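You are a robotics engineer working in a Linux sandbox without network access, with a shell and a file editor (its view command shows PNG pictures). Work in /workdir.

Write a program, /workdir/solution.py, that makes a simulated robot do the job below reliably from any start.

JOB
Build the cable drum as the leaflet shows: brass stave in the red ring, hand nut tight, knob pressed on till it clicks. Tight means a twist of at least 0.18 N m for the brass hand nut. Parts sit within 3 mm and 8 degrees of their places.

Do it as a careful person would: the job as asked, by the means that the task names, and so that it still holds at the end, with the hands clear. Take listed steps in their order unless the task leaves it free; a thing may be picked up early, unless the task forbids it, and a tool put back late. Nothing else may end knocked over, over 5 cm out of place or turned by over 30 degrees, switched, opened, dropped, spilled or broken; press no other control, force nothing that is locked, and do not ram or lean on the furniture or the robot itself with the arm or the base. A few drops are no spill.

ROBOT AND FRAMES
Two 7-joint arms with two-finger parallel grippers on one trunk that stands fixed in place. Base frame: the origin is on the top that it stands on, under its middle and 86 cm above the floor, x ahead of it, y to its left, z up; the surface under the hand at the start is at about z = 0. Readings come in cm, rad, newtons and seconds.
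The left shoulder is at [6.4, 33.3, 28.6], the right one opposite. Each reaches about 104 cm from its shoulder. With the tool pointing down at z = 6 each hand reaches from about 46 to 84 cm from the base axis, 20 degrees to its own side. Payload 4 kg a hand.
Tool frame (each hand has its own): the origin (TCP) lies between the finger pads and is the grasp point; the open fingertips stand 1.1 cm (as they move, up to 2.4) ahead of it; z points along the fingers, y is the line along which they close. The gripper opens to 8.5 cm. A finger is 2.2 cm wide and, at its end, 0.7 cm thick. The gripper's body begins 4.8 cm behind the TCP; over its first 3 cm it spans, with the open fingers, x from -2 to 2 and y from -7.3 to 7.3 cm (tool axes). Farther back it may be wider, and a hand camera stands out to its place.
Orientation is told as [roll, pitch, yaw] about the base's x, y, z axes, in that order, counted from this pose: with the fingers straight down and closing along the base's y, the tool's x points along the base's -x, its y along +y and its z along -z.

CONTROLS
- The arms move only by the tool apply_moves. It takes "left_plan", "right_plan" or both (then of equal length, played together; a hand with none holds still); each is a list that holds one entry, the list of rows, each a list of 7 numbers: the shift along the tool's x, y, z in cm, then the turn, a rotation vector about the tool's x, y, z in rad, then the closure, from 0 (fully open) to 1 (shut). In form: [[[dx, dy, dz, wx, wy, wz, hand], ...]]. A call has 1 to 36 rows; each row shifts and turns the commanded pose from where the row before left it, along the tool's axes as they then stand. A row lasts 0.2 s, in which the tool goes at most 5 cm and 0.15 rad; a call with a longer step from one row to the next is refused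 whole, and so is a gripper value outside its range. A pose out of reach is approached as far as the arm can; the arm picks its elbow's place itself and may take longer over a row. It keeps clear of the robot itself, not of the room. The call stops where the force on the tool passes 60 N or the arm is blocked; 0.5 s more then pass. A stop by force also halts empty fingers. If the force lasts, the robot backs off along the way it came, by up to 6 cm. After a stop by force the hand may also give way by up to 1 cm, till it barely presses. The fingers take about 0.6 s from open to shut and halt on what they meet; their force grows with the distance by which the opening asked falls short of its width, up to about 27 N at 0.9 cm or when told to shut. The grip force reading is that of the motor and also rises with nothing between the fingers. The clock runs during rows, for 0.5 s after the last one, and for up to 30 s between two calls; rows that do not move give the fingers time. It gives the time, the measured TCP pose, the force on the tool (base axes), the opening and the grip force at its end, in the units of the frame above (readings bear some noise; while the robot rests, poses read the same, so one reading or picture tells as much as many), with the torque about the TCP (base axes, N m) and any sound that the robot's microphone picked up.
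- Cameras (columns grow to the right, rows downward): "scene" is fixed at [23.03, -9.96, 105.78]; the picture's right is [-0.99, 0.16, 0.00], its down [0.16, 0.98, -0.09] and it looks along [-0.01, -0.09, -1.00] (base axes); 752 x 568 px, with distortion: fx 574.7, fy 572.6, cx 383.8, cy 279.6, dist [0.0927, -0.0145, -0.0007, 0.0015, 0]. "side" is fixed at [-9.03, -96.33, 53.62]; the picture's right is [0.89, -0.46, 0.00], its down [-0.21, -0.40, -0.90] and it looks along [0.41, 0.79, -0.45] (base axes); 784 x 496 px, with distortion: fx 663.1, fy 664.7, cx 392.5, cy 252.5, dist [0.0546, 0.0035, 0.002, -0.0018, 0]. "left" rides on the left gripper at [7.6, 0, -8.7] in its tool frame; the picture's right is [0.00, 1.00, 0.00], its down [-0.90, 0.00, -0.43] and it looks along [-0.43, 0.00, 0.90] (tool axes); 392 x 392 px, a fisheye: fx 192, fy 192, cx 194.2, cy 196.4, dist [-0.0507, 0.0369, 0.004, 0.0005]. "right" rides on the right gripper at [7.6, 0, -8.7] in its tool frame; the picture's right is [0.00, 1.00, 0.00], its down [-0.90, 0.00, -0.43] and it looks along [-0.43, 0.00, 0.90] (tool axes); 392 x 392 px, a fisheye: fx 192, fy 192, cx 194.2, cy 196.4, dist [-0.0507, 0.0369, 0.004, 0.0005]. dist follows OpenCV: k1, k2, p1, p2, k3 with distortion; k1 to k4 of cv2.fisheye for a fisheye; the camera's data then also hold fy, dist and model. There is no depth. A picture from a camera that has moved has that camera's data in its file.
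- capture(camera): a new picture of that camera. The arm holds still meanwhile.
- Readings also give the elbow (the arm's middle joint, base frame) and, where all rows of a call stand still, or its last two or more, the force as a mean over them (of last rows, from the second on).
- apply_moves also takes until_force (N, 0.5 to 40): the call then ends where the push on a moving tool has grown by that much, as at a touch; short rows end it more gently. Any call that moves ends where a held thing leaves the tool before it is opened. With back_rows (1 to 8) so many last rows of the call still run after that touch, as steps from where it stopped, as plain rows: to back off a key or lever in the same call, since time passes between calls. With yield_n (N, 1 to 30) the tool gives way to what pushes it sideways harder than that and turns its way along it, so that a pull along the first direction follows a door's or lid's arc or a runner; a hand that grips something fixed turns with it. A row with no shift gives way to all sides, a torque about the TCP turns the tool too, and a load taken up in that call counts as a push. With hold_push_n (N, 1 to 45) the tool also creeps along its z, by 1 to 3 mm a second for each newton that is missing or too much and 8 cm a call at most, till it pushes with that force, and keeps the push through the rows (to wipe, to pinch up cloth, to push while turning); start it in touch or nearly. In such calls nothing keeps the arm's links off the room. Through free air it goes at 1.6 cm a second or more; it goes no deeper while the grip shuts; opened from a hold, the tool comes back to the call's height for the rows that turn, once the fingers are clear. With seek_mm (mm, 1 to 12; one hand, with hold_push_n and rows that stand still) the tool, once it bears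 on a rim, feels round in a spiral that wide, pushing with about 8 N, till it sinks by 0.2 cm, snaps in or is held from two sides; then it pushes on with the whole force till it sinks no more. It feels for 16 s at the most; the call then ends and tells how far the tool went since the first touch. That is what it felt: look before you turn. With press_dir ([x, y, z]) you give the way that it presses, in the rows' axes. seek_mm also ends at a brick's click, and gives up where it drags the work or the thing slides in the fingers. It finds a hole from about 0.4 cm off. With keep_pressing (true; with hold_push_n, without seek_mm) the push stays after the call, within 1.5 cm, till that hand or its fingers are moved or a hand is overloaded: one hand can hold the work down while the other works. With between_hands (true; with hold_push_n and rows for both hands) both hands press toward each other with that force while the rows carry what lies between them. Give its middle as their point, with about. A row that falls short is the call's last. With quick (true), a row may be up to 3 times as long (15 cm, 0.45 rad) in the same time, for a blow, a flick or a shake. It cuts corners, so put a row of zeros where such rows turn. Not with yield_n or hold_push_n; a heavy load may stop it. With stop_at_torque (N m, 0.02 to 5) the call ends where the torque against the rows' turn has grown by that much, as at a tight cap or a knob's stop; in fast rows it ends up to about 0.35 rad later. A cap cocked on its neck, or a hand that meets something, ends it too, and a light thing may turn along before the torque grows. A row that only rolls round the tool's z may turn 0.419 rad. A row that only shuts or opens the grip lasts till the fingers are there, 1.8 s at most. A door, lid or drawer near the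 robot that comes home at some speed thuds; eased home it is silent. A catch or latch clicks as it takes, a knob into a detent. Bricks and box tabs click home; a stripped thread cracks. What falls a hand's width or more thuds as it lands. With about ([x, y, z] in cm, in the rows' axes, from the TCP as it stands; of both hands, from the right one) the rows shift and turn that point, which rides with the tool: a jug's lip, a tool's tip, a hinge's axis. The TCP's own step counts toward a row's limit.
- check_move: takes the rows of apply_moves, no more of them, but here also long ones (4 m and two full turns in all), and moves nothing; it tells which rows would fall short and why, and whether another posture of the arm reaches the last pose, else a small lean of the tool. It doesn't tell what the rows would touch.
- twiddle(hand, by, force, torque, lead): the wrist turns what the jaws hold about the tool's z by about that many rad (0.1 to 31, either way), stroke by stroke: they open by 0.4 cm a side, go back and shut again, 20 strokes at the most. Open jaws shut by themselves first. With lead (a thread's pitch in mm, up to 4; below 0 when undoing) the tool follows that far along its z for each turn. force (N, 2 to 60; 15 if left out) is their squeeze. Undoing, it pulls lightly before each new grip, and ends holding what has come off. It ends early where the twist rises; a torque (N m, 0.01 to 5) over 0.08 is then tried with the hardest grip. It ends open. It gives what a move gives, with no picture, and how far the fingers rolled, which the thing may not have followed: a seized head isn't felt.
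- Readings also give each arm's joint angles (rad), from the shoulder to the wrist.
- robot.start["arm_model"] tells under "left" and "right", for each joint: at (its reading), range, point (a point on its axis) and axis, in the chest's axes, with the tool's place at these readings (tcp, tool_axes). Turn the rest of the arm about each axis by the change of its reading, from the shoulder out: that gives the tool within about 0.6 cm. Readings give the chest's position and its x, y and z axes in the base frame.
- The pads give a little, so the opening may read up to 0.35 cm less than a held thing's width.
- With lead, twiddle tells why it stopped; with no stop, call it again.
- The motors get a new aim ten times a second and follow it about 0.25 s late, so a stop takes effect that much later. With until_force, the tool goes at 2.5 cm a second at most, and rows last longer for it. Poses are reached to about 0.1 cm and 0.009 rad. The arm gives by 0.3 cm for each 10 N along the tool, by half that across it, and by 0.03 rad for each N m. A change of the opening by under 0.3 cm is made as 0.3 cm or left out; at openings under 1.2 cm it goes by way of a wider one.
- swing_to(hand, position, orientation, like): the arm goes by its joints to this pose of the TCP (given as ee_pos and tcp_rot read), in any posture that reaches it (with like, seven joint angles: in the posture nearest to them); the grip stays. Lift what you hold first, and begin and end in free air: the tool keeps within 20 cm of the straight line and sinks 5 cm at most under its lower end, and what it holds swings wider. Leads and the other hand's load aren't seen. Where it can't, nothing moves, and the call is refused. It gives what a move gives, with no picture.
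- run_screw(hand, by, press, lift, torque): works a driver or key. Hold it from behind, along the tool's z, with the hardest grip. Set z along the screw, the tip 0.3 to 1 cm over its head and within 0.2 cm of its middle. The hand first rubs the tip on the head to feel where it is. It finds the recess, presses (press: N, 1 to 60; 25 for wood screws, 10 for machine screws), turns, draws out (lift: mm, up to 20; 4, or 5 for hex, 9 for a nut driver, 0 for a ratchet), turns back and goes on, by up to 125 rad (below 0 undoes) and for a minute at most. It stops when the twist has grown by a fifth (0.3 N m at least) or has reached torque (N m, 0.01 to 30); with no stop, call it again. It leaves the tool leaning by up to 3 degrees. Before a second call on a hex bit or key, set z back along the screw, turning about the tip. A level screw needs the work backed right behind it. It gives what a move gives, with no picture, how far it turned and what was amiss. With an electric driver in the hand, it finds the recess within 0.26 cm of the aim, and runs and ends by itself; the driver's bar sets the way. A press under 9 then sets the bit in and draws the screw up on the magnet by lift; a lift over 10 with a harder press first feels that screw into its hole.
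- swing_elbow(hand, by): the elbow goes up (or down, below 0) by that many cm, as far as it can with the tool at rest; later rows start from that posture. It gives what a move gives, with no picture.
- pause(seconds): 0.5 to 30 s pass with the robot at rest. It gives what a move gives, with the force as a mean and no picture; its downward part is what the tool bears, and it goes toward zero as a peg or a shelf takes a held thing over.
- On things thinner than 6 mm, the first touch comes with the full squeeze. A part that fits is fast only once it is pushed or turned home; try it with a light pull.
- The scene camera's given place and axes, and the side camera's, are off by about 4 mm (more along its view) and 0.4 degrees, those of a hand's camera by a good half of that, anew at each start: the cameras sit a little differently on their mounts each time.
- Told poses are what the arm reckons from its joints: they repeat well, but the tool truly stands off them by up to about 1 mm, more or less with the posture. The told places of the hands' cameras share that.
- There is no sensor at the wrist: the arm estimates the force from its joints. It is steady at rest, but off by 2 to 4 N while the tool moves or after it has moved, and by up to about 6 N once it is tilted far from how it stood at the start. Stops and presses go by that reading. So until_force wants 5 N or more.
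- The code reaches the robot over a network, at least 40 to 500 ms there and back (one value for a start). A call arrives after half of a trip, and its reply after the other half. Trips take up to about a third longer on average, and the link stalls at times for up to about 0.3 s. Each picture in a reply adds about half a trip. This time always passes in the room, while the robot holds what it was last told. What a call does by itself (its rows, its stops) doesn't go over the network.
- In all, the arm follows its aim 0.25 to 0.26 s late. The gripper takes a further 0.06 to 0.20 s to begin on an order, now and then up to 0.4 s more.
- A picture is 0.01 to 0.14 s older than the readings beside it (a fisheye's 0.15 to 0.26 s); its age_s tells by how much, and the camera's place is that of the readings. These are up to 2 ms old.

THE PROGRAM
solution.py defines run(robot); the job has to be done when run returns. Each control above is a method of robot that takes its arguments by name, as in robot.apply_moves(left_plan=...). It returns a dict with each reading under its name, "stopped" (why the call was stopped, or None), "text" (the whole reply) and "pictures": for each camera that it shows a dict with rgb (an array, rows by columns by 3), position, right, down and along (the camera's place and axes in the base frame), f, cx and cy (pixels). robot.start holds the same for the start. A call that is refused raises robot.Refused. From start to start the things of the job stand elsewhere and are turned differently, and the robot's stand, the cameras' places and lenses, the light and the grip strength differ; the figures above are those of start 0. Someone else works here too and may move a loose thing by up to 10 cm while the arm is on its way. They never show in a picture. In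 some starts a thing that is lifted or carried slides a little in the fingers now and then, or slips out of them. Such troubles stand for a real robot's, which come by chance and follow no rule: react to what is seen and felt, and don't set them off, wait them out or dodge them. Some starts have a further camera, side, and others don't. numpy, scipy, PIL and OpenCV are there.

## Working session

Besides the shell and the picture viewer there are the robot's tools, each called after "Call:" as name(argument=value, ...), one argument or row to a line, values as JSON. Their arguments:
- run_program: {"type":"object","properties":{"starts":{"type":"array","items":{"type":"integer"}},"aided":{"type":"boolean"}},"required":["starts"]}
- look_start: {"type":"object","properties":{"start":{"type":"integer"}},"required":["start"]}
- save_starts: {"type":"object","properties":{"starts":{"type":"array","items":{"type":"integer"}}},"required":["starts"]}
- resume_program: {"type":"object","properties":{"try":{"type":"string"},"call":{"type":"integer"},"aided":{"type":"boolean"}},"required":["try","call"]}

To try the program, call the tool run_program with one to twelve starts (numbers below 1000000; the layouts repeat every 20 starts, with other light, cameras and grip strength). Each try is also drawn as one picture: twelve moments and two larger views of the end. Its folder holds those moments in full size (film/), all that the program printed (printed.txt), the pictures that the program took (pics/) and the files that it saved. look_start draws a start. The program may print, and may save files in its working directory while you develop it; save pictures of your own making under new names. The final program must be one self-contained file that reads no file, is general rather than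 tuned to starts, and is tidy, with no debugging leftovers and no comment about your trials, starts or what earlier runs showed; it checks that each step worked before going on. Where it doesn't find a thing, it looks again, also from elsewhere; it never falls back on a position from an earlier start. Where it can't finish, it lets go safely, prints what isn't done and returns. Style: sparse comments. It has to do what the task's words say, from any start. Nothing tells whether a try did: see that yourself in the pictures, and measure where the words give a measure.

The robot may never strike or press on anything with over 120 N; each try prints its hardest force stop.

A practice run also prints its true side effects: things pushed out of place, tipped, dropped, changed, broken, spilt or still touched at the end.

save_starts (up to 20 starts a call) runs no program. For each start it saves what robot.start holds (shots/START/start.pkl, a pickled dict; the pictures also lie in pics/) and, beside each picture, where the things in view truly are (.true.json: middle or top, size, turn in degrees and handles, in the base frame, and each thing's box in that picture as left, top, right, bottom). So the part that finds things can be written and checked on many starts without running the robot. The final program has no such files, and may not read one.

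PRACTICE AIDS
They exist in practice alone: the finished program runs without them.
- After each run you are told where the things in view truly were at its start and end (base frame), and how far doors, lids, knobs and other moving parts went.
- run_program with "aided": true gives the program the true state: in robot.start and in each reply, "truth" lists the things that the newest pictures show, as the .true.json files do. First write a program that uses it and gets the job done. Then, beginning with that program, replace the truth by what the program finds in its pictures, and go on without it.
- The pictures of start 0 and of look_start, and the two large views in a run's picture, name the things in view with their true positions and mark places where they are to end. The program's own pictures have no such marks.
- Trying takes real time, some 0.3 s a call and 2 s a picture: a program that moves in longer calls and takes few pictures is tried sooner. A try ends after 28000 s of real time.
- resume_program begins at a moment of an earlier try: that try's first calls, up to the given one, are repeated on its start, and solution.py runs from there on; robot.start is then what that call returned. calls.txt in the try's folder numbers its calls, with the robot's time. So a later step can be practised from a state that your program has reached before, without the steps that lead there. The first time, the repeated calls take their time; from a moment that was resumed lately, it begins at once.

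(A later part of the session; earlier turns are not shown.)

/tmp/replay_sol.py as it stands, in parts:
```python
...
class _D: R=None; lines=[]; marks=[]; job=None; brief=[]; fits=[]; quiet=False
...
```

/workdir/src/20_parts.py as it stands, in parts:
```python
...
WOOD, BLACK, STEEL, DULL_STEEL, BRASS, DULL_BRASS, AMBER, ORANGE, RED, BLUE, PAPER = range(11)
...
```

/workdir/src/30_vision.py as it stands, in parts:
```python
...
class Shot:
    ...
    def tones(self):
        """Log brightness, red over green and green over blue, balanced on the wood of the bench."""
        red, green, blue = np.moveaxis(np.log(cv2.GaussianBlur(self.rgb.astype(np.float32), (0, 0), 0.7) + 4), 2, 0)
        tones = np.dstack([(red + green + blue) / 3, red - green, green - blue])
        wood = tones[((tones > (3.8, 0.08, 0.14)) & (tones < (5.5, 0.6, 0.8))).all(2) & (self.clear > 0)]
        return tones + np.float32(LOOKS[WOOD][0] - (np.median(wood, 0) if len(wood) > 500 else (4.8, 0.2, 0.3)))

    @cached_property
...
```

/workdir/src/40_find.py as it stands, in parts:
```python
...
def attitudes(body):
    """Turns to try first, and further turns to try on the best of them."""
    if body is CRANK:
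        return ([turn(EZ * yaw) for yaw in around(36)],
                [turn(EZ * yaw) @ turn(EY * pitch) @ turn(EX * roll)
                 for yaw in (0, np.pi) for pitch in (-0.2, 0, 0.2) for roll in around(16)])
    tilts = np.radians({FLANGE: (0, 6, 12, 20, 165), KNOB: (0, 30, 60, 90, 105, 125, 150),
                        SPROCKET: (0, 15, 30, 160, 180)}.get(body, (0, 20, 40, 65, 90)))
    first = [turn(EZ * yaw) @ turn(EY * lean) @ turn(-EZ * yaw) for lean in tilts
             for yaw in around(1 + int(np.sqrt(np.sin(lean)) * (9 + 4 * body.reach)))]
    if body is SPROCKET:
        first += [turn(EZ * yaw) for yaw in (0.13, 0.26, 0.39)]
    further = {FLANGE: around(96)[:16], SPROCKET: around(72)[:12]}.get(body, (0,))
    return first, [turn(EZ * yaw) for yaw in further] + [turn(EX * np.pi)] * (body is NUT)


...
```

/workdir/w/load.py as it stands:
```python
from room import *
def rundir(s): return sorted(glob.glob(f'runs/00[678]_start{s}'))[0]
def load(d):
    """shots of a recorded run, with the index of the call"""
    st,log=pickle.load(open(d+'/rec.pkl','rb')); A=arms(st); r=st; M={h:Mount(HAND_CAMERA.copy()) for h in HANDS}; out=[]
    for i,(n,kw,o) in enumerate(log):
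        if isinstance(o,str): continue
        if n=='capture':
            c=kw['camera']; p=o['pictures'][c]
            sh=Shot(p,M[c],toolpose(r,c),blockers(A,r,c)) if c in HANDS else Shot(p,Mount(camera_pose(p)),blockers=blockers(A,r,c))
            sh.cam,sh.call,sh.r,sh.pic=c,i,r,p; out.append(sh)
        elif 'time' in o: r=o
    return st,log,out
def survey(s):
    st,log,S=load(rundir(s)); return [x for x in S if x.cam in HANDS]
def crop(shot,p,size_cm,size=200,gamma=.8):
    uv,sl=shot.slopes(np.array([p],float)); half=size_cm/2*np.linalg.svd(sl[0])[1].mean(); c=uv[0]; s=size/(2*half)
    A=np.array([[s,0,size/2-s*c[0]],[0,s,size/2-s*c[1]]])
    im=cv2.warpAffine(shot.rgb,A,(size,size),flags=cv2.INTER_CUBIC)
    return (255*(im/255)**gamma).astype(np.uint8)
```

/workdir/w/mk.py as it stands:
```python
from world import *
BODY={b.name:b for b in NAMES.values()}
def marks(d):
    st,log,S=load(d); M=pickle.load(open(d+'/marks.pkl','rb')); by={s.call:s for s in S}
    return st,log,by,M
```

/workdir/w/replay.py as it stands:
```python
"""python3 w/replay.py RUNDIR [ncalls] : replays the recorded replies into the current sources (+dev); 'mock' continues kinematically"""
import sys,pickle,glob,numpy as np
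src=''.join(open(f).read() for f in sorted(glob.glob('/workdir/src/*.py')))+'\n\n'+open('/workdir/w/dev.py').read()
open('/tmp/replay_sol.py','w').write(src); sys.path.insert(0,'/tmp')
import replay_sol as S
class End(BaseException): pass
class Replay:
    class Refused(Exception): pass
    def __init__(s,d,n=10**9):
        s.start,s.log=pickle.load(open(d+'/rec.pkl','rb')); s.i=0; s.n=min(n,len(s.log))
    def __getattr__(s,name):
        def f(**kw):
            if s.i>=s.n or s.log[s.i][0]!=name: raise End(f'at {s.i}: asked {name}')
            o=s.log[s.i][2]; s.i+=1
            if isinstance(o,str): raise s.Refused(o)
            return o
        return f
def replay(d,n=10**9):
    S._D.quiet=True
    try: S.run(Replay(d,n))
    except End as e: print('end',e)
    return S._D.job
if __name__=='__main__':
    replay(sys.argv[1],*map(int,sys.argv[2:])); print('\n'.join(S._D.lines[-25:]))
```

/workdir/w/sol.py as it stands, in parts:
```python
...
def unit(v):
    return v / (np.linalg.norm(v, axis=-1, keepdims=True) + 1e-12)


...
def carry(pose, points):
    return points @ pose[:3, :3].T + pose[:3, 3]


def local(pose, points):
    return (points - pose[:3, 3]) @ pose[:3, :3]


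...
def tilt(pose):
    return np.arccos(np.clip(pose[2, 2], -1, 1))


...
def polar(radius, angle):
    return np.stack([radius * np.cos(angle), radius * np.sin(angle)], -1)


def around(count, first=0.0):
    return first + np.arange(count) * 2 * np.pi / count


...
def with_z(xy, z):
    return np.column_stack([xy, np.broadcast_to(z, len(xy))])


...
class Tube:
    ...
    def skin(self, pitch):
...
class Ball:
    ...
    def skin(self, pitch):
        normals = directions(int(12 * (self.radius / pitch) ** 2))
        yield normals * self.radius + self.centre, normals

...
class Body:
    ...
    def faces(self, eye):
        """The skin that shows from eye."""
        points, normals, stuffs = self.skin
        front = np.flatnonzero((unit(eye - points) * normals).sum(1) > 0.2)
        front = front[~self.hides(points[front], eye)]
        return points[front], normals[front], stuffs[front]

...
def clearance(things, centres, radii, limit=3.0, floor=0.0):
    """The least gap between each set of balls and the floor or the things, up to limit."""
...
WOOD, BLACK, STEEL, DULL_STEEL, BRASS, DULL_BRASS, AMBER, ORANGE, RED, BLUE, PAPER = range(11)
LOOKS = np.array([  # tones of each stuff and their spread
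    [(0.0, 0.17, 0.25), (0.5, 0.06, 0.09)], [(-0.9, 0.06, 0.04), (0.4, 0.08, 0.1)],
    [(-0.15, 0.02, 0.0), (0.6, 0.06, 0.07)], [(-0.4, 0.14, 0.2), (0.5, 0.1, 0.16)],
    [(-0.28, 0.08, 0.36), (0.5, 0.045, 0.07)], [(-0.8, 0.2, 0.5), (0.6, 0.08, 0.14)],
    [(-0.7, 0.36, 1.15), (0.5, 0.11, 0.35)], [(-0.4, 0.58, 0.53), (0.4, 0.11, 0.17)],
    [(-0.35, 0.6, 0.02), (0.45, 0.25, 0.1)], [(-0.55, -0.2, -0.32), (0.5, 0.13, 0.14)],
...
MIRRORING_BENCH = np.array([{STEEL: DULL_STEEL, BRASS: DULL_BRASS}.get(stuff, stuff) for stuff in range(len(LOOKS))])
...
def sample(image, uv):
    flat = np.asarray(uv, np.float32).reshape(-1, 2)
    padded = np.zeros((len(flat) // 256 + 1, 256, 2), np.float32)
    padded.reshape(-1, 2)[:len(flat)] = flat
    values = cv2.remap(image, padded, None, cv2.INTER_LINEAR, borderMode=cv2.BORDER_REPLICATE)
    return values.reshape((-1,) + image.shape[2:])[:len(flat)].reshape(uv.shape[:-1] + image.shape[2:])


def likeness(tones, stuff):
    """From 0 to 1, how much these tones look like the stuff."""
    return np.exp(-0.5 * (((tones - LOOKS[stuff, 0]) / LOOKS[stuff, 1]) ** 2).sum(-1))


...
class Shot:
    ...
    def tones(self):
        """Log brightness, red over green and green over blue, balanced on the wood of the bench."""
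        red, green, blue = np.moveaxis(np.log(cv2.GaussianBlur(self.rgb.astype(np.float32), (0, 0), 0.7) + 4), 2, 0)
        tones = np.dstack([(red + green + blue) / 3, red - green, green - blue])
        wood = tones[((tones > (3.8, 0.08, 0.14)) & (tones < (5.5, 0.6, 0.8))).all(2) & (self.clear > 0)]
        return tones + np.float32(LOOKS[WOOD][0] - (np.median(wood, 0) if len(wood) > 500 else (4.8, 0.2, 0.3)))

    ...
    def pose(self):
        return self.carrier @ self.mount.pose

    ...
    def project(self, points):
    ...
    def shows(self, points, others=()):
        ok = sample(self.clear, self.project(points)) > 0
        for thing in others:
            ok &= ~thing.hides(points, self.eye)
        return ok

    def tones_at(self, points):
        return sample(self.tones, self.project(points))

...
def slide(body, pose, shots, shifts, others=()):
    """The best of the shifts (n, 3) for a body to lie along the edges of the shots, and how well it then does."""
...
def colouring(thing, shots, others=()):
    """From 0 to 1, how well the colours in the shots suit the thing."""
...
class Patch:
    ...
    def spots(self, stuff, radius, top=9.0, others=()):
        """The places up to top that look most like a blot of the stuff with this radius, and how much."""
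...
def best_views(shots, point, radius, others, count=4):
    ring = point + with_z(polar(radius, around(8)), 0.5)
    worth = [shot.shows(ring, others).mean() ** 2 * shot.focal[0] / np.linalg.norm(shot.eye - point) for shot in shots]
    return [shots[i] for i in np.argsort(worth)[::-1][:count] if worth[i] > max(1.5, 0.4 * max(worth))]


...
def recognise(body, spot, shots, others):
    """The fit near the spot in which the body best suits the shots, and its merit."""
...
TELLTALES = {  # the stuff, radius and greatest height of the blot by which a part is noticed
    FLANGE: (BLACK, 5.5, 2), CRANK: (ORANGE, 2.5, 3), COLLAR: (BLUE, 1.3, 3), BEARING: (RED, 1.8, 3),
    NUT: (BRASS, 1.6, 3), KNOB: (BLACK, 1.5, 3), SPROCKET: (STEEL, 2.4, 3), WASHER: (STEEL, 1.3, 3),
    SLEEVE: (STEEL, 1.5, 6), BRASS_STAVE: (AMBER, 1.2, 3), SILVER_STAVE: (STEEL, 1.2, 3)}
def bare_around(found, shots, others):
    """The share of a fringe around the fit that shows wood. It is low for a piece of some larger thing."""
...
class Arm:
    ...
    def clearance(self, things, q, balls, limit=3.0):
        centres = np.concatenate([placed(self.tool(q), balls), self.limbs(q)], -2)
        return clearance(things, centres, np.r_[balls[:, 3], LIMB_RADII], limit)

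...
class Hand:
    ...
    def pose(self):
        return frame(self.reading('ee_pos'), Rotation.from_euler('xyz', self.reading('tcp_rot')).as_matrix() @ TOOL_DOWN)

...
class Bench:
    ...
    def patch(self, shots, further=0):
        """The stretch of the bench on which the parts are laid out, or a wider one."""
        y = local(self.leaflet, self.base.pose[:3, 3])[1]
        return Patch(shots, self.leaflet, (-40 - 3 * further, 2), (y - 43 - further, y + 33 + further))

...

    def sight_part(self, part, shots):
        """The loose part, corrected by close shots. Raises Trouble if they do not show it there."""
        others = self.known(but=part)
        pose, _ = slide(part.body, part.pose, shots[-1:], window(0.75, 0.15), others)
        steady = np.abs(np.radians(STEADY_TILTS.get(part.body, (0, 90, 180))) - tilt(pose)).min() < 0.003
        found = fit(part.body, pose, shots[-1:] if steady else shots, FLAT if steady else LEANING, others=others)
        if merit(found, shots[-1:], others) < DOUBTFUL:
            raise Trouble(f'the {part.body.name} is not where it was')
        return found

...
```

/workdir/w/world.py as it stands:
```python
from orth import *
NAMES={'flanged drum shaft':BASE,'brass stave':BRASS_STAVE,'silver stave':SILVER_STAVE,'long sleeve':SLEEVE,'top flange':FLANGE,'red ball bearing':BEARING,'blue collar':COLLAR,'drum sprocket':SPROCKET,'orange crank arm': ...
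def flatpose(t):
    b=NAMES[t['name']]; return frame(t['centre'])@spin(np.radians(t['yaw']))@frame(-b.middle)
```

View /workdir/pics/v.png

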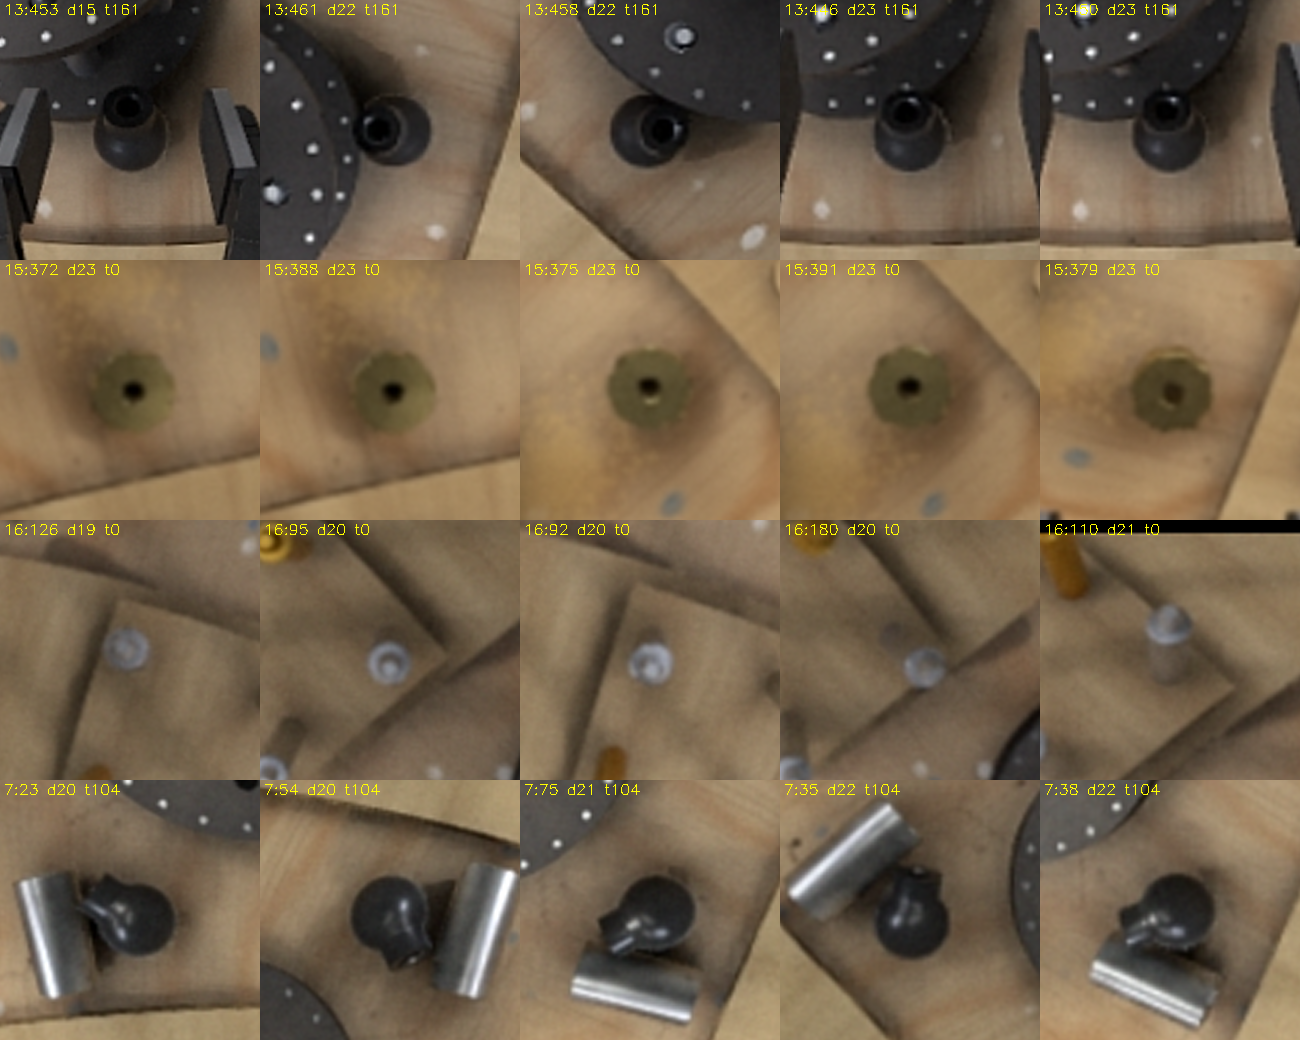

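```bash
cd /workdir && cat > w/b1.py <<'E'
from replay import *
S._D.quiet=True
d,n,name,at=sys.argv[1],int(sys.argv[2]),sys.argv[3],np.array(eval(sys.argv[4]))
body=getattr(S,name)
fp=S.find_part
def parts(f,shots,others):
    lines=max(S.slide(f.body,f.pose,shots,np.zeros((1,3)),others)[1],0); pts=S.carry(f.pose,f.body.skin[0])
    return 'sup %.2f lines %.2f col %.2f gap %.2f n %d'%(f.support,lines,S.colouring(f,shots,others),S.clearance(others,pts,np.zeros(len(pts))),f.count)
def find_part(b,patch,others,hints=()):
    r=fp(b,patch,others,hints)
    if b is body:
        masked=[t for t in others if t.body not in (S.SMALL_TRAY,S.STAVE_TRAY)]
        sp,sc=patch.spots(*S.TELLTALES[b],masked); k=np.linalg.norm((sp-at)[:,:2],axis=1).argmin()
        sh=S.best_views(patch.shots,sp[k],S.TELLTALES[b][1],others); f,w=S.recognise(b,sp[k],sh,others)
        print(len(S._D.R.log),'best',r[0] and r[0].middle,'%.2f'%r[1],'| rank',k,sp[k],'share %.2f'%(sc[k]/max(sc[0],.02)),'sc %.2f'%sc[k],'->',f.middle,'t%.0f'%np.degrees(S.tilt(f.pose)),'w %.2f'%w,parts(f,sh,others),'bare %.2f'%S.bare_around(f,sh,masked),len(sh))
    return r
S.find_part=find_part
m=S.merit
def merit(f,shots,others):
    r=m(f,shots,others)
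    if f.body is body and sys._getframe(1).f_code.co_name=='sight_part': print(len(S._D.R.log),'sight %.2f'%r,parts(f,shots,others))
    return r
S.merit=merit
replay(d,n)
E
export OMP_NUM_THREADS=1
(python3 w/b1.py runs/012_start7 100 KNOB "(26.5,-25.7,1.5)" > /tmp/o1; python3 w/b1.py runs/012_start16 150 SILVER_STAVE "(46.4,38.2,4.5)" >/tmp/o2) &
(python3 w/b1.py runs/012_start15 380 NUT "(13.5,3,.8)" > /tmp/o3; python3 w/b1.py runs/012_start13 480 KNOB "(32.9,19.5,1.8)" >/tmp/o4); wait; tail -n 12 /tmp/o[1-4]
```

```text
==> /tmp/o1 <==
32 best [ 26.49 -25.63   1.55] 0.24 | rank 1 [ 26.9  -25.71   2.  ] share 0.95 sc 0.20 -> [ 26.49 -25.63   1.55] t104 w 0.35 sup 0.58 lines 0.49 col 0.44 gap -0.01 n 249 bare 0.78 4
38 best [ 26.46 -25.6    1.33] 0.23 | rank 0 [ 26.6  -25.72   2.  ] share 1.00 sc 0.24 -> [ 26.46 -25.6    1.33] t87 w 0.33 sup 0.67 lines 0.50 col 0.44 gap -0.14 n 121 bare 0.78 2
44 best [ 26.46 -25.62   1.36] 0.23 | rank 0 [ 26.6  -25.72   2.  ] share 1.00 sc 0.25 -> [ 26.51 -25.64   1.55] t104 w 0.34 sup 0.55 lines 0.49 col 0.43 gap -0.01 n 242 bare 0.78 4
57 best [ 26.44 -25.61   1.32] 0.24 | rank 0 [ 26.6  -25.72   2.  ] share 1.00 sc 0.26 -> [ 26.44 -25.61   1.32] t86 w 0.36 sup 0.68 lines 0.54 col 0.46 gap -0.15 n 225 bare 0.76 4
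64 best [ 26.44 -25.61   1.32] 0.24 | rank 0 [ 26.6  -25.72   2.  ] share 1.00 sc 0.26 -> [ 26.44 -25.61   1.32] t86 w 0.36 sup 0.68 lines 0.54 col 0.46 gap -0.15 n 225 bare 0.76 4
84 best [ 26.38 -25.79   1.54] 0.18 | rank 0 [ 26.6  -25.72   2.  ] share 1.00 sc 0.26 -> [ 26.38 -25.79   1.54] t104 w 0.29 sup 0.48 lines 0.40 col 0.44 gap -0.15 n 226 bare 0.73 4
91 best [ 26.44 -25.61   1.33] 0.23 | rank 0 [ 26.6  -25.72   2.  ] share 1.00 sc 0.27 -> [ 26.38 -25.79   1.54] t104 w 0.29 sup 0.48 lines 0.40 col 0.44 gap -0.15 n 226 bare 0.73 4
end at 100: asked capture

==> /tmp/o2 <==
59 sight 0.37 sup 0.62 lines 0.39 col 0.82 gap -0.47 n 91
62 sight 0.32 sup 0.47 lines 0.37 col 0.84 gap -0.47 n 89
82 sight 0.31 sup 0.50 lines 0.40 col 0.71 gap -0.47 n 92
85 sight 0.33 sup 0.50 lines 0.39 col 0.81 gap -0.47 n 89
95 best [46.68 37.93  4.62] 0.21 | rank 0 [45.99 38.54  3.  ] share 1.00 sc 0.24 -> [46.68 37.93  4.62] t10 w 0.33 sup 0.58 lines 0.40 col 0.78 gap -0.43 n 127 bare 0.75 2
101 best [46.64 37.94  4.47] 0.21 | rank 1 [46.2  38.32  3.  ] share 0.91 sc 0.24 -> [46.14 38.02  4.48] t8 w 0.29 sup 0.52 lines 0.41 col 0.79 gap -0.50 n 221 bare 0.75 4
113 best [41.24 27.81  3.69] 0.18 | rank 18 [46.2  38.32  3.  ] share 0.49 sc 0.12 -> [46.41 38.24  4.57] t0 w 0.36 sup 0.48 lines 0.43 col 0.78 gap -0.40 n 276 bare 0.78 4
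120 best [41.3  27.98  3.37] 0.18 | rank 23 [46.2  38.32  3.  ] share 0.38 sc 0.10 -> [46.41 38.24  4.57] t0 w 0.36 sup 0.48 lines 0.43 col 0.78 gap -0.40 n 276 bare 0.78 4
139 best [41.33 27.96  3.37] 0.17 | rank 19 [46.2  38.32  3.  ] share 0.36 sc 0.10 -> [45.91 38.14  4.37] t11 w 0.23 sup 0.42 lines 0.33 col 0.76 gap -0.50 n 254 bare 0.74 4
145 best [41.32 28.03  3.37] 0.21 | rank 23 [46.2  38.32  3.  ] share 0.35 sc 0.09 -> [45.91 38.14  4.37] t11 w 0.23 sup 0.42 lines 0.33 col 0.76 gap -0.50 n 254 bare 0.74 4
end at 150: asked capture

==> /tmp/o3 <==
30 best [13.43  3.12  0.8 ] 0.32 | rank 0 [13.78  3.15  2.  ] share 1.00 sc 0.23 -> [13.43  3.12  0.8 ] t0 w 0.41 sup 0.59 lines 0.55 col 0.53 gap 0.00 n 370 bare 0.84 4
363 sight 0.15 sup 0.45 lines 0.49 col 0.10 gap 0.00 n 95
369 best [13.46  3.09  0.8 ] 0.37 | rank 0 [13.43  3.23  1.  ] share 1.00 sc 0.26 -> [13.46  3.09  0.8 ] t0 w 0.50 sup 0.65 lines 0.66 col 0.57 gap -0.00 n 188 bare 0.82 2
375 best [13.46  3.12  0.8 ] 0.34 | rank 0 [13.43  3.23  1.  ] share 1.00 sc 0.25 -> [13.46  3.11  0.8 ] t0 w 0.44 sup 0.59 lines 0.65 col 0.51 gap -0.00 n 373 bare 0.84 4
379 sight 0.16 sup 0.52 lines 0.49 col 0.10 gap -0.00 n 95
end at 380: asked pause

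==> /tmp/o4 <==
32 best [33.21 19.57  1.76] 0.29 | rank 0 [32.59 19.3   2.  ] share 1.00 sc 0.22 -> [33.21 19.57  1.76] t153 w 0.36 sup 0.61 lines 0.57 col 0.47 gap -0.10 n 289 bare 0.87 4
446 sight 0.25 sup 0.46 lines 0.29 col 0.47 gap -0.01 n 71
450 sight 0.26 sup 0.46 lines 0.32 col 0.45 gap -0.12 n 71
453 sight 0.19 sup 0.40 lines 0.25 col 0.37 gap -0.12 n 142
461 best [32.9  19.48  1.79] 0.23 | rank 0 [32.31 19.05  1.  ] share 1.00 sc 0.24 -> [32.9  19.48  1.79] t0 w 0.28 sup 0.51 lines 0.49 col 0.32 gap -0.00 n 80 bare 0.86 2
467 best [32.91 19.48  1.79] 0.23 | rank 0 [32.31 19.05  1.  ] share 1.00 sc 0.25 -> [32.91 19.48  1.79] t0 w 0.29 sup 0.48 lines 0.55 col 0.32 gap -0.00 n 157 bare 0.85 4
480 best [32.91 19.48  1.79] 0.23 | rank 0 [32.31 19.05  2.  ] share 1.00 sc 0.23 -> [32.91 19.48  1.79] t0 w 0.29 sup 0.48 lines 0.55 col 0.32 gap -0.00 n 157 bare 0.85 4
end at 480: asked apply_moves
```

```bash
cd /workdir && cat w/orth.py | head -40; cat w/dbg.py | head -50; cat > w/b2.py <<'E'
from mk import *
from multiprocessing import Pool
def one(d):
    st,log,by,M=marks(d); out=[]; W=[]
    def raw(sh):
        r,g,b=np.moveaxis(np.log(cv2.GaussianBlur(sh.rgb.astype(np.float32),(0,0),.7)+4),2,0); return np.dstack([(r+g+b)/3,r-g,g-b])
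    for tag,i,mount,things,n in M:
        if tag not in('part','seated') or i not in by: continue
        sh=by[i]; sh.mount.pose=mount; name,pose=things[0]; body=BODY[name]
        R=raw(sh); off=(sh.tones-R)[0,0]; W.append(off)
        p,nr,stf=body.faces(local(pose,sh.eye)); p,nr=carry(pose,p),nr@pose[:3,:3].T; ways=unit(sh.eye-p); fac=(ways*nr).sum(1)
        stf=np.where(2*fac*nr[:,2]<ways[:,2],MIRRORING_BENCH[stf],stf); ok=sh.shows(p)&(fac>.4)
        if tag=='seated': ok&=nr[:,2]>.7
        t=sample(R,sh.project(p))
        for s in set(stf[ok]):
            k=ok&(stf==s)
            if k.sum()>8: out.append((d,i,tag,name,s,t[k][::max(1,k.sum()//40)],off))
    return out,np.array(W)
if __name__=='__main__':
    ds=sorted(sum([glob.glob(f'runs/{r}_start*') for r in sys.argv[1:]],[]))
    with Pool(2) as p: O=p.map(one,ds,1)
    pickle.dump(dict(zip(ds,O)),open('/tmp/tones.pkl','wb'))
    for d,(o,W) in zip(ds,O):
        if len(W): print(d[5:],len(W),np.median(W,0).round(2),W.std(0).round(3))
E
export OMP_NUM_THREADS=1; time python3 w/b2.py 010 012
```

```text
from load import *
CAL=pickle.load(open('w/cal.pkl','rb'))
def csurvey(s):
    S=survey(s); S[0].mount.pose=CAL[s][0].copy(); return S
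def ortho(S,pose,x,y,z,pitch=0.05,best=2):
    X,Y=np.meshgrid(np.arange(*x,pitch),np.arange(*y,pitch)[::-1]); P=carry(pose,np.stack([X,Y,X*0+z],-1)).reshape(-1,3)
    tot=np.zeros((len(P),3));w=np.zeros(len(P))+1e-30
    for sh in S:
        d=sh.eye-P; r=np.linalg.norm(d,axis=1); k=sh.shows(P)*(d[:,2]/r/r*25)**12
        tot+=sample(sh.rgb.astype(np.float32),sh.project(P))*k[:,None]; w+=k
    return (255*(tot/w[:,None]/255).clip(0,1)**.8).reshape(X.shape+(3,)).astype(np.uint8)
def tr(s,name): return [t for t in truth(s) if name in t['name']]
import pickle,sys,numpy as np,cv2
from sol import *
from mont import montage
np.set_printoptions(precision=3,suppress=True,linewidth=200)
def toolpose(r,h): return frame(r[h+'_ee_pos'],Rotation.from_euler('xyz',r[h+'_tcp_rot']).as_matrix()@TOOL_DOWN)
CAM0=frame([7.58,0,-8.73],Rotation.from_euler('xyz',[-0.4437,0,np.pi/2]).as_matrix())
def overlay(shot,items,size=360,pad=1.25,others=(),gamma=.8):
    b,p=items[0]
    uv=shot.project(carry(p,b.hull)); c=(uv.min(0)+uv.max(0))/2; half=max((uv.max(0)-uv.min(0)).max()/2*pad,12)
    s=size/(2*half)
    A=np.array([[s,0,size/2-s*c[0]],[0,s,size/2-s*c[1]]])
    im=cv2.warpAffine(shot.rgb,A,(size,size),flags=cv2.INTER_CUBIC).clip(0,255)
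    im=np.ascontiguousarray((255*(im/255)**gamma).astype(np.uint8))
    for b,p in items:
        _,uv,n,_=shot.outline(b,p,others)
        for u in uv@A[:,:2].T+A[:,2]:
            cv2.circle(im,(int(u[0]*16),int(u[1]*16)),14,(0,255,0),-1,cv2.LINE_AA,4)
    return im
def pstr(p): return f"{p[:3,3]} yaw {np.degrees(heading(p)):.1f} tilt {np.degrees(tilt(p)):.1f}"
010_start0 4 [-4.71  0.01  0.02] [0.184 0.007 0.006]
010_start1 14 [-4.87  0.01 -0.02] [0.068 0.006 0.013]
010_start10 21 [-5.01  0.02 -0.01] [0.101 0.005 0.013]
010_start11 53 [-4.7   0.04  0.05] [0.077 0.006 0.007]
010_start2 10 [-4.89 -0.04 -0.07] [0.117 0.009 0.011]
010_start3 42 [-4.81  0.07  0.01] [0.077 0.009 0.009]
010_start4 45 [-4.85  0.   -0.07] [0.052 0.003 0.01 ]
010_start5 42 [-4.96 -0.01 -0.05] [0.077 0.003 0.01 ]
010_start6 21 [-4.91 -0.01 -0.04] [0.061 0.003 0.011]
010_start7 47 [-4.89  0.02 -0.02] [0.083 0.005 0.011]
010_start8 45 [-5.05 -0.03 -0.02] [0.077 0.004 0.015]
010_start9 11 [-4.89 -0.01 -0.02] [0.044 0.002 0.012]
012_start0 45 [-4.78  0.01  0.01] [0.057 0.004 0.01 ]
012_start10 51 [-4.96  0.02 -0.02] [0.055 0.004 0.015]
012_start12 47 [-5.01 -0.   -0.02] [0.058 0.006 0.01 ]
012_start13 44 [-4.88  0.01  0.02] [0.068 0.004 0.007]
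012_start14 45 [-4.79 -0.06 -0.08] [0.067 0.005 0.011]
012_start15 39 [-4.9  -0.02 -0.06] [0.06  0.004 0.008]
012_start16 8 [-4.83  0.02  0.03] [0.048 0.003 0.007]
012_start17 45 [-4.86 -0.04 -0.09] [0.079 0.004 0.015]
012_start18 45 [-5.09  0.05 -0.06] [0.058 0.004 0.007]
012_start19 45 [-4.86  0.03 -0.01] [0.072 0.004 0.013]
012_start3 49 [-4.81  0.07  0.01] [0.07  0.006 0.009]
real	0m14.395s
user	0m19.639s
sys	0m2.527s
```

```bash
cd /workdir && cat > w/b3.py <<'E'
from mk import *
D=pickle.load(open('/tmp/tones.pkl','rb')); rows=[r for o,W in D.values() for r in o]
from PIL import Image
names='WOOD BLACK STEEL DULL_STEEL BRASS DULL_BRASS AMBER ORANGE RED BLUE'.split()
for s in range(1,10):
  for nm in sorted({r[3] for r in rows if r[4]==s}):
    R=[r for r in rows if r[4]==s and r[3]==nm]
    if len(R)<4: continue
    med=np.array([np.median(r[5],0)+r[6] for r in R]); lk=np.array([likeness(r[5]+r[6],s).mean() for r in R])
    print(names[s].ljust(10),nm.ljust(12),len(R),'lo',np.percentile(med,2,0).round(2),'med',np.median(med,0).round(2),'hi',np.percentile(med,98,0).round(2),'like',np.percentile(lk,[0,5,50]).round(2))
print(LOOKS[1:10].reshape(-1,6))
R=[r for r in rows if r[4]==BRASS]
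for r in sorted(R,key=lambda r:likeness(r[5]+r[6],BRASS).mean())[:14]: print(r[0][5:],r[1],r[2],r[3],(np.median(r[5],0)+r[6]).round(2))
E
python3 w/b3.py
```

```text
BLACK      knob         34 lo [-1.31 -0.   -0.02] med [-1.1   0.07  0.03] hi [-0.39  0.19  0.19] like [0.01 0.24 0.45]
BLACK      top flange   48 lo [-1.07  0.02 -0.01] med [-0.91  0.06  0.02] hi [-0.81  0.07  0.05] like [0.64 0.67 0.79]
STEEL      bearing      55 lo [-0.68  0.02 -0.06] med [-0.42  0.13  0.02] hi [0.31 0.27 0.12] like [0.   0.01 0.22]
STEEL      silver stave 295 lo [-0.37 -0.01 -0.04] med [-0.05  0.02 -0.  ] hi [0.33 0.06 0.06] like [0.21 0.54 0.73]
STEEL      sleeve       84 lo [-0.67 -0.03 -0.07] med [-0.26  0.03  0.03] hi [0.51 0.09 0.09] like [0.08 0.29 0.58]
STEEL      sprocket     57 lo [-1.19 -0.02 -0.07] med [-0.63  0.02 -0.02] hi [0.21 0.06 0.03] like [0.16 0.25 0.54]
STEEL      washer       42 lo [-0.97 -0.01 -0.05] med [-0.59  0.02 -0.  ] hi [0.4  0.05 0.04] like [0.27 0.3  0.55]
DULL_STEEL bearing      7 lo [-0.62  0.15  0.15] med [-0.42  0.15  0.2 ] hi [-0.37  0.22  0.27] like [0.44 0.49 0.68]
DULL_STEEL crank arm    10 lo [-0.7   0.26  0.2 ] med [-0.65  0.41  0.32] hi [-0.44  0.51  0.41] like [0.03 0.04 0.16]
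DULL_STEEL silver stave 123 lo [-0.59  0.09  0.1 ] med [-0.31  0.16  0.21] hi [-0.13  0.19  0.31] like [0.42 0.62 0.81]
DULL_STEEL sleeve       35 lo [-0.69 -0.04 -0.07] med [-0.41  0.13  0.14] hi [-0.09  0.2   0.27] like [0.04 0.05 0.61]
BRASS      hand nut     38 lo [-0.71  0.03  0.24] med [-0.27  0.08  0.36] hi [0.49 0.12 0.41] like [0.1  0.15 0.6 ]
BRASS      top flange   48 lo [-0.62  0.06  0.34] med [-0.4   0.11  0.38] hi [-0.11  0.15  0.43] like [0.2  0.31 0.64]
DULL_BRASS hand nut     6 lo [-0.75  0.24  0.55] med [-0.7   0.28  0.66] hi [-0.55  0.3   0.78] like [0.14 0.14 0.32]
AMBER      brass stave  51 lo [-1.    0.25  0.76] med [-0.74  0.35  1.05] hi [-0.22  0.44  1.36] like [0.07 0.31 0.63]
ORANGE     crank arm    51 lo [-0.48  0.45  0.24] med [-0.28  0.56  0.45] hi [-0.04  0.6   0.57] like [0.05 0.19 0.64]
RED        bearing      55 lo [-0.68  0.2  -0.06] med [-0.51  0.49  0.03] hi [-0.1   0.61  0.08] like [0.14 0.33 0.66]
BLUE       collar       55 lo [-0.85 -0.29 -0.42] med [-0.43 -0.19 -0.35] hi [-0.26 -0.14 -0.29] like [0.33 0.45 0.69]
[[-0.9    0.06   0.04   0.4    0.08   0.1  ]
 [-0.15   0.02   0.     0.6    0.06   0.07 ]
 [-0.4    0.14   0.2    0.5    0.1    0.16 ]
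 [-0.28   0.08   0.36   0.5    0.045  0.07 ]
 [-0.8    0.2    0.5    0.6    0.08   0.14 ]
 [-0.7    0.36   1.15   0.5    0.11   0.35 ]
 [-0.4    0.58   0.53   0.4    0.11   0.17 ]
 [-0.35   0.6    0.02   0.45   0.25   0.1  ]
 [-0.55  -0.2   -0.32   0.5    0.13   0.14 ]]
012_start10 396 part hand nut [0.45 0.05 0.22]
010_start4 377 part hand nut [0.49 0.03 0.25]
010_start4 413 seated hand nut [0.42 0.04 0.27]
010_start7 418 part hand nut [0.44 0.03 0.27]
012_start0 352 part hand nut [0.5  0.06 0.3 ]
010_start8 211 part top flange [-0.61  0.15  0.44]
010_start4 202 part top flange [-0.56  0.15  0.42]
010_start8 214 part top flange [-0.43  0.14  0.43]
010_start4 205 part top flange [-0.37  0.14  0.41]
012_start17 239 seated top flange [-0.53  0.11  0.38]
012_start0 355 part hand nut [0.35 0.09 0.34]
012_start13 208 part top flange [-0.67  0.12  0.41]
012_start12 397 part hand nut [-0.5   0.13  0.4 ]
010_start8 402 seated hand nut [0.24 0.08 0.36]
```

```bash
cd /workdir && cat > w/b4.py <<'E'
from mk import *
st,log,by,M=marks('runs/012_start15')
for c in (363,372,375,379):
    sh=by[c-1]; sh.mount.pose=M[-1][2]
    p=np.array([13.46,3.1,1.6])+with_z(polar(1.0,around(16)),0); t=sh.tones_at(p); print(c,np.median(t,0),t.std(0), np.median(sample(sh.rgb.astype(np.float32),sh.project(p)),0))
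    p=np.array([13.46,3.1,0])+with_z(polar(2.2,around(16)),0); t=sh.tones_at(p); print('   wood',np.median(t,0),t.std(0), np.median(sample(sh.rgb.astype(np.float32),sh.project(p)),0))
E
python3 w/b4.py
```

```text
363 [-0.808  0.146  0.449] [0.028 0.009 0.013] [69.395 57.766 33.463]
   wood [-0.215  0.202  0.293] [0.215 0.025 0.053] [128.636  99.764  68.886]
372 [-0.55   0.116  0.426] [0.166 0.006 0.017] [88.595 76.877 45.643]
   wood [-0.244  0.211  0.289] [0.2   0.033 0.045] [124.633  98.169  67.97 ]
375 [-0.633  0.104  0.385] [0.056 0.005 0.01 ] [87.438 76.976 47.564]
   wood [-0.239  0.217  0.268] [0.199 0.033 0.045] [138.031 107.844  75.   ]
379 [-0.813  0.144  0.447] [0.037 0.005 0.015] [76.139 64.27  37.766]
   wood [-0.208  0.211  0.294] [0.201 0.026 0.052] [142.698 111.368  77.534]
```

```bash
cd /workdir && cat > w/b5.py <<'E'
from mk import *
from scipy.optimize import minimize
D=pickle.load(open('/tmp/tones.pkl','rb')); rows=[r for o,W in D.values() for r in o]
names='WOOD BLACK STEEL DULL_STEEL BRASS DULL_BRASS AMBER ORANGE RED BLUE'.split()
import matplotlib
E
python3 w/b5.py 2>&1 | tail -1; cat > w/b5.py <<'E'
from mk import *
D=pickle.load(open('/tmp/tones.pkl','rb')); rows=[r for o,W in D.values() for r in o]
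names='WOOD BLACK STEEL DULL_STEEL BRASS DULL_BRASS AMBER ORANGE RED BLUE'.split()
bg=[]
for s in (0,3,13,15,16,18):
    st,log,by,M=marks(f'runs/012_start{s}')
    for sh in list(by.values())[2:12]: t=sh.tones[sh.clear>0]; bg.append(t[::300])
bg=np.vstack(bg)
cols={1:(0,0,0),2:(0,120,255),3:(0,200,200),4:(0,160,0),5:(120,200,0),6:(255,0,255),7:(255,120,0),8:(255,0,0),9:(0,0,255)}
def plot(a,b,xr,yr,sel):
    im=np.full((460,640,3),255,np.uint8)
    def pts(t,c,r=1):
        for x,y in zip((t[:,a]-xr[0])/(xr[1]-xr[0])*640,460-(t[:,b]-yr[0])/(yr[1]-yr[0])*460): cv2.circle(im,(int(x),int(y)),r,c,-1)
    for v in np.arange(-2,2,.1):
        x=int((v-xr[0])/(xr[1]-xr[0])*640); y=int(460-(v-yr[0])/(yr[1]-yr[0])*460); c=(150,)*3 if abs(v*2-round(v*2))<.01 else (235,)*3
        cv2.line(im,(x,0),(x,460),c); cv2.line(im,(0,y),(640,y),c)
    pts(bg,(200,180,160),0)
    for s in sel:
        t=np.vstack([r[5]+r[6] for r in rows if r[4]==s and r[3] not in('bearing',) ]); pts(t[np.random.permutation(len(t))[:700]],cols[s])
    cv2.putText(im,f'{a} {xr} vs {b} {yr}',(3,14),0,.5,(0,0,0),1); return im
cv2.imwrite('pics/v.png',np.vstack([np.hstack([plot(0,1,(-1.8,1),(-.15,.45),(1,2,4,5)),plot(0,2,(-1.8,1),(-.2,.9),(1,2,4,5))]),np.hstack([plot(1,2,(-.15,.45),(-.2,.9),(2,3,4,5)),plot(0,2,(-1.8,1),(-.6,1.8),(6,7,9))])])[...,::-1])
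E
python3 w/b5.py
```

```text
ModuleNotFoundError: No module named 'matplotlib'
```

View /workdir/pics/v.png

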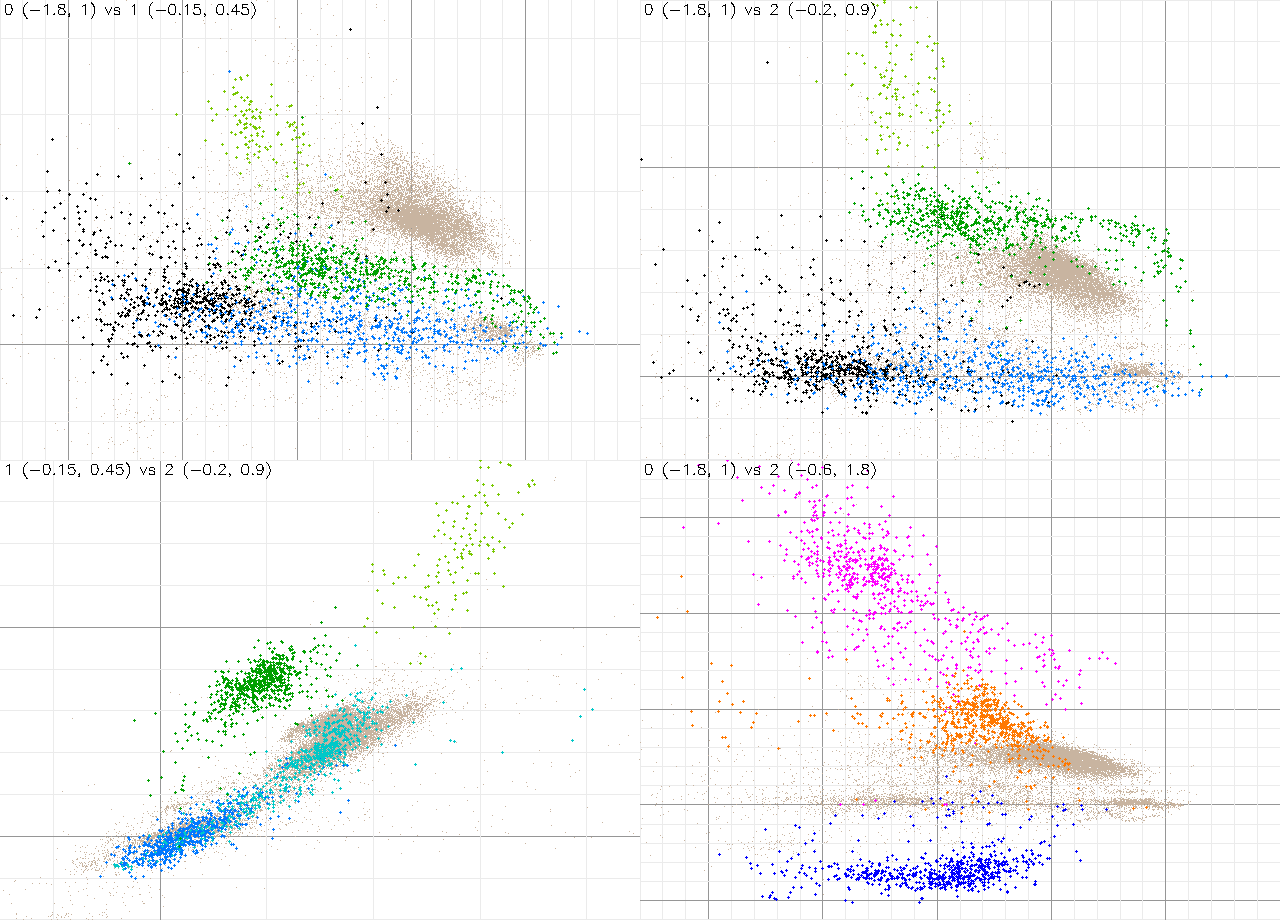

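```bash
cd /workdir && cat > w/b6.py <<'E'
from mk import *
D=pickle.load(open('/tmp/tones.pkl','rb')); rows=[r for o,W in D.values() for r in o]
names='WOOD BLACK STEEL DULL_STEEL BRASS DULL_BRASS AMBER ORANGE RED BLUE'.split()
B=np.array([[1,0,0],[0,.5,.5],[0,-1.35,1]])
bg=[]
for s in (0,3,13,15,16,18):
    st,log,by,M=marks(f'runs/012_start{s}')
    for sh in list(by.values())[2:12]: t=sh.tones[sh.clear>0]; bg.append(t[::100])
bg=np.vstack(bg); bg=bg[(bg[:,1]>.08)&(bg[:,2]>.12)&(bg[:,1]<.4)&(bg[:,2]<.55)]@B.T
def show(n,t): 
    p=np.percentile(t,[5,16,50,84,95],0); print(n.ljust(24),len(t),' | '.join(' '.join('%.2f'%v for v in c) for c in p.T))
show('wood',bg); show('shadow',bg[bg[:,0]<-.4])
for s in range(1,10):
  for nm in sorted({r[3] for r in rows if r[4]==s}):
    R=[r for r in rows if r[4]==s and r[3]==nm]
    if len(R)>=4: show(names[s]+' '+nm,np.vstack([r[5]+r[6] for r in R])@B.T)
E
python3 w/b6.py
```

```text
wood                     39602 -0.49 -0.20 0.02 0.16 0.25 | 0.15 0.17 0.21 0.24 0.26 | -0.04 -0.02 0.01 0.05 0.08
shadow                   2817 -1.25 -0.85 -0.56 -0.44 -0.41 | 0.13 0.16 0.22 0.26 0.30 | -0.08 -0.04 0.00 0.05 0.09
BLACK knob               1816 -1.52 -1.35 -1.07 -0.54 -0.18 | -0.03 -0.01 0.04 0.16 0.23 | -0.12 -0.08 -0.05 -0.01 0.02
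BLACK top flange         2054 -1.23 -1.09 -0.91 -0.73 -0.58 | 0.00 0.02 0.04 0.07 0.16 | -0.10 -0.08 -0.05 -0.02 0.02
STEEL bearing            1487 -0.78 -0.63 -0.39 -0.09 0.20 | -0.01 0.03 0.08 0.14 0.19 | -0.32 -0.24 -0.14 -0.07 -0.03
STEEL silver stave       4683 -0.47 -0.30 -0.05 0.21 0.38 | -0.03 -0.01 0.02 0.05 0.08 | -0.06 -0.05 -0.03 -0.01 -0.00
STEEL sleeve             3062 -0.73 -0.56 -0.23 0.22 0.51 | -0.04 -0.02 0.02 0.08 0.14 | -0.06 -0.04 -0.02 0.00 0.02
STEEL sprocket           2725 -1.20 -1.00 -0.63 -0.14 0.16 | -0.04 -0.02 -0.00 0.03 0.06 | -0.09 -0.07 -0.05 -0.03 -0.02
STEEL washer             2520 -0.98 -0.83 -0.58 0.00 0.35 | -0.03 -0.02 0.01 0.05 0.10 | -0.08 -0.06 -0.04 -0.01 0.01
DULL_STEEL bearing       311 -0.76 -0.66 -0.45 -0.29 -0.07 | 0.02 0.10 0.19 0.24 0.28 | -0.09 -0.05 -0.01 0.04 0.06
DULL_STEEL crank arm     181 -0.88 -0.77 -0.61 -0.38 -0.25 | 0.15 0.22 0.36 0.48 0.55 | -0.34 -0.29 -0.23 -0.13 -0.07
DULL_STEEL silver stave  6026 -0.58 -0.47 -0.32 -0.18 -0.01 | 0.03 0.09 0.18 0.22 0.24 | -0.05 -0.03 -0.00 0.03 0.06
DULL_STEEL sleeve        1685 -0.88 -0.71 -0.42 -0.12 -0.02 | -0.05 -0.02 0.12 0.22 0.27 | -0.08 -0.06 -0.03 0.01 0.03
BRASS hand nut           1900 -0.68 -0.50 -0.21 0.36 0.52 | 0.14 0.18 0.22 0.25 0.27 | 0.15 0.20 0.25 0.27 0.29
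BRASS top flange         1584 -0.71 -0.59 -0.40 -0.14 -0.02 | 0.19 0.21 0.24 0.26 0.29 | 0.15 0.19 0.23 0.27 0.29
DULL_BRASS hand nut      128 -0.82 -0.76 -0.68 -0.51 -0.47 | 0.36 0.41 0.49 0.55 0.59 | 0.16 0.22 0.30 0.39 0.44
AMBER brass stave        1670 -1.12 -0.99 -0.77 -0.43 -0.06 | 0.44 0.55 0.78 0.89 1.00 | 0.29 0.45 0.63 0.81 0.99
ORANGE crank arm         2181 -0.90 -0.50 -0.30 -0.14 -0.03 | 0.28 0.39 0.49 0.57 0.62 | -0.37 -0.35 -0.30 -0.23 -0.16
RED bearing              1650 -0.77 -0.66 -0.49 -0.27 -0.09 | 0.08 0.17 0.26 0.31 0.34 | -0.82 -0.74 -0.61 -0.46 -0.18
BLUE collar              1936 -1.05 -0.76 -0.44 -0.26 -0.11 | -0.37 -0.33 -0.27 -0.19 -0.04 | -0.15 -0.12 -0.07 -0.03 0.01
```

```bash
cd /workdir && cat w/load.py; python3 - <<'E'
def sub(f,a,b,c=1):
    s=open(f).read(); assert a in s,(f,a); open(f,'w').write(s.replace(a,b,c))
import shutil; shutil.copytree('src','src_012',dirs_exist_ok=True)
s=open('src/20_parts.py').read(); a=s.index('LOOKS = '); b=s.index('MIRRORING_BENCH')
open('src/20_parts.py','w').write(s[:a]+'''LOOKS = np.array([  # brightness, warmth and tint of each stuff, and their spread
    [(0.0, 0.21, 0.01), (0.55, 0.065, 0.06)], [(-1.0, 0.04, -0.05), (0.4, 0.09, 0.06)],
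    [(-0.2, 0.01, -0.035), (0.65, 0.06, 0.05)], [(-0.4, 0.15, -0.01), (0.5, 0.13, 0.06)],
    [(-0.25, 0.23, 0.24), (0.7, 0.09, 0.07)], [(-0.7, 0.42, 0.28), (0.6, 0.18, 0.12)],
    [(-0.7, 0.76, 0.63), (0.5, 0.22, 0.25)], [(-0.35, 0.52, -0.3), (0.45, 0.14, 0.1)],
    [(-0.4, 0.28, -0.7), (0.45, 0.12, 0.25)], [(-0.5, -0.27, -0.07), (0.5, 0.12, 0.08)],
    [(0.4, 0.0, -0.01), (0.3, 0.045, 0.07)]], np.float32)
'''+s[b:])
sub('src/30_vision.py','''        """Log brightness, red over green and green over blue, balanced on the wood of the bench."""
        red, green, blue = np.moveaxis(np.log(cv2.GaussianBlur(self.rgb.astype(np.float32), (0, 0), 0.7) + 4), 2, 0)
        tones = np.dstack([(red + green + blue) / 3, red - green, green - blue])
        wood = tones[((tones > (3.8, 0.08, 0.14)) & (tones < (5.5, 0.6, 0.8))).all(2) & (self.clear > 0)]
        return tones + np.float32(LOOKS[WOOD][0] - (np.median(wood, 0) if len(wood) > 500 else (4.8, 0.2, 0.3)))
''','''        """Brightness, warmth and tint, balanced on the wood of the bench."""
        tones = np.log(cv2.GaussianBlur(self.rgb.astype(np.float32), (0, 0), 0.7) + 4) @ TONES.T
        wood = tones[((tones > (3.8, 0.12, -0.3)) & (tones < (5.5, 0.6, 0.3))).all(2) & (self.clear > 0)]
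        return tones + np.float32(LOOKS[WOOD][0] - (np.median(wood, 0) if len(wood) > 500 else (4.85, 0.22, 0.03)))
''')
sub('src/30_vision.py','MIX = ','TONES = np.array([[1 / 3, 1 / 3, 1 / 3], [0.5, 0, -0.5], [-1.35, 2.35, -1]], np.float32)\nMIX = ')
sub('src/40_find.py','KNOB: (0, 30, 60, 90, 105, 125, 150)','KNOB: (0, 30, 60, 90, 105, 125, 145, 162, 180)')
E
python3 w/build.py
```

```text
from room import *
def rundir(s): return sorted(glob.glob(f'runs/00[678]_start{s}'))[0]
def load(d):
    """shots of a recorded run, with the index of the call"""
    st,log=pickle.load(open(d+'/rec.pkl','rb')); A=arms(st); r=st; M={h:Mount(HAND_CAMERA.copy()) for h in HANDS}; out=[]
    for i,(n,kw,o) in enumerate(log):
        if isinstance(o,str): continue
        if n=='capture':
            c=kw['camera']; p=o['pictures'][c]
            sh=Shot(p,M[c],toolpose(r,c),blockers(A,r,c)) if c in HANDS else Shot(p,Mount(camera_pose(p)),blockers=blockers(A,r,c))
            sh.cam,sh.call,sh.r,sh.pic=c,i,r,p; out.append(sh)
        elif 'time' in o: r=o
    return st,log,out
def survey(s):
    st,log,S=load(rundir(s)); return [x for x in S if x.cam in HANDS]
def crop(shot,p,size_cm,size=200,gamma=.8):
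    uv,sl=shot.slopes(np.array([p],float)); half=size_cm/2*np.linalg.svd(sl[0])[1].mean(); c=uv[0]; s=size/(2*half)
    A=np.array([[s,0,size/2-s*c[0]],[0,s,size/2-s*c[1]]])
    im=cv2.warpAffine(shot.rgb,A,(size,size),flags=cv2.INTER_CUBIC)
    return (255*(im/255)**gamma).astype(np.uint8)
```

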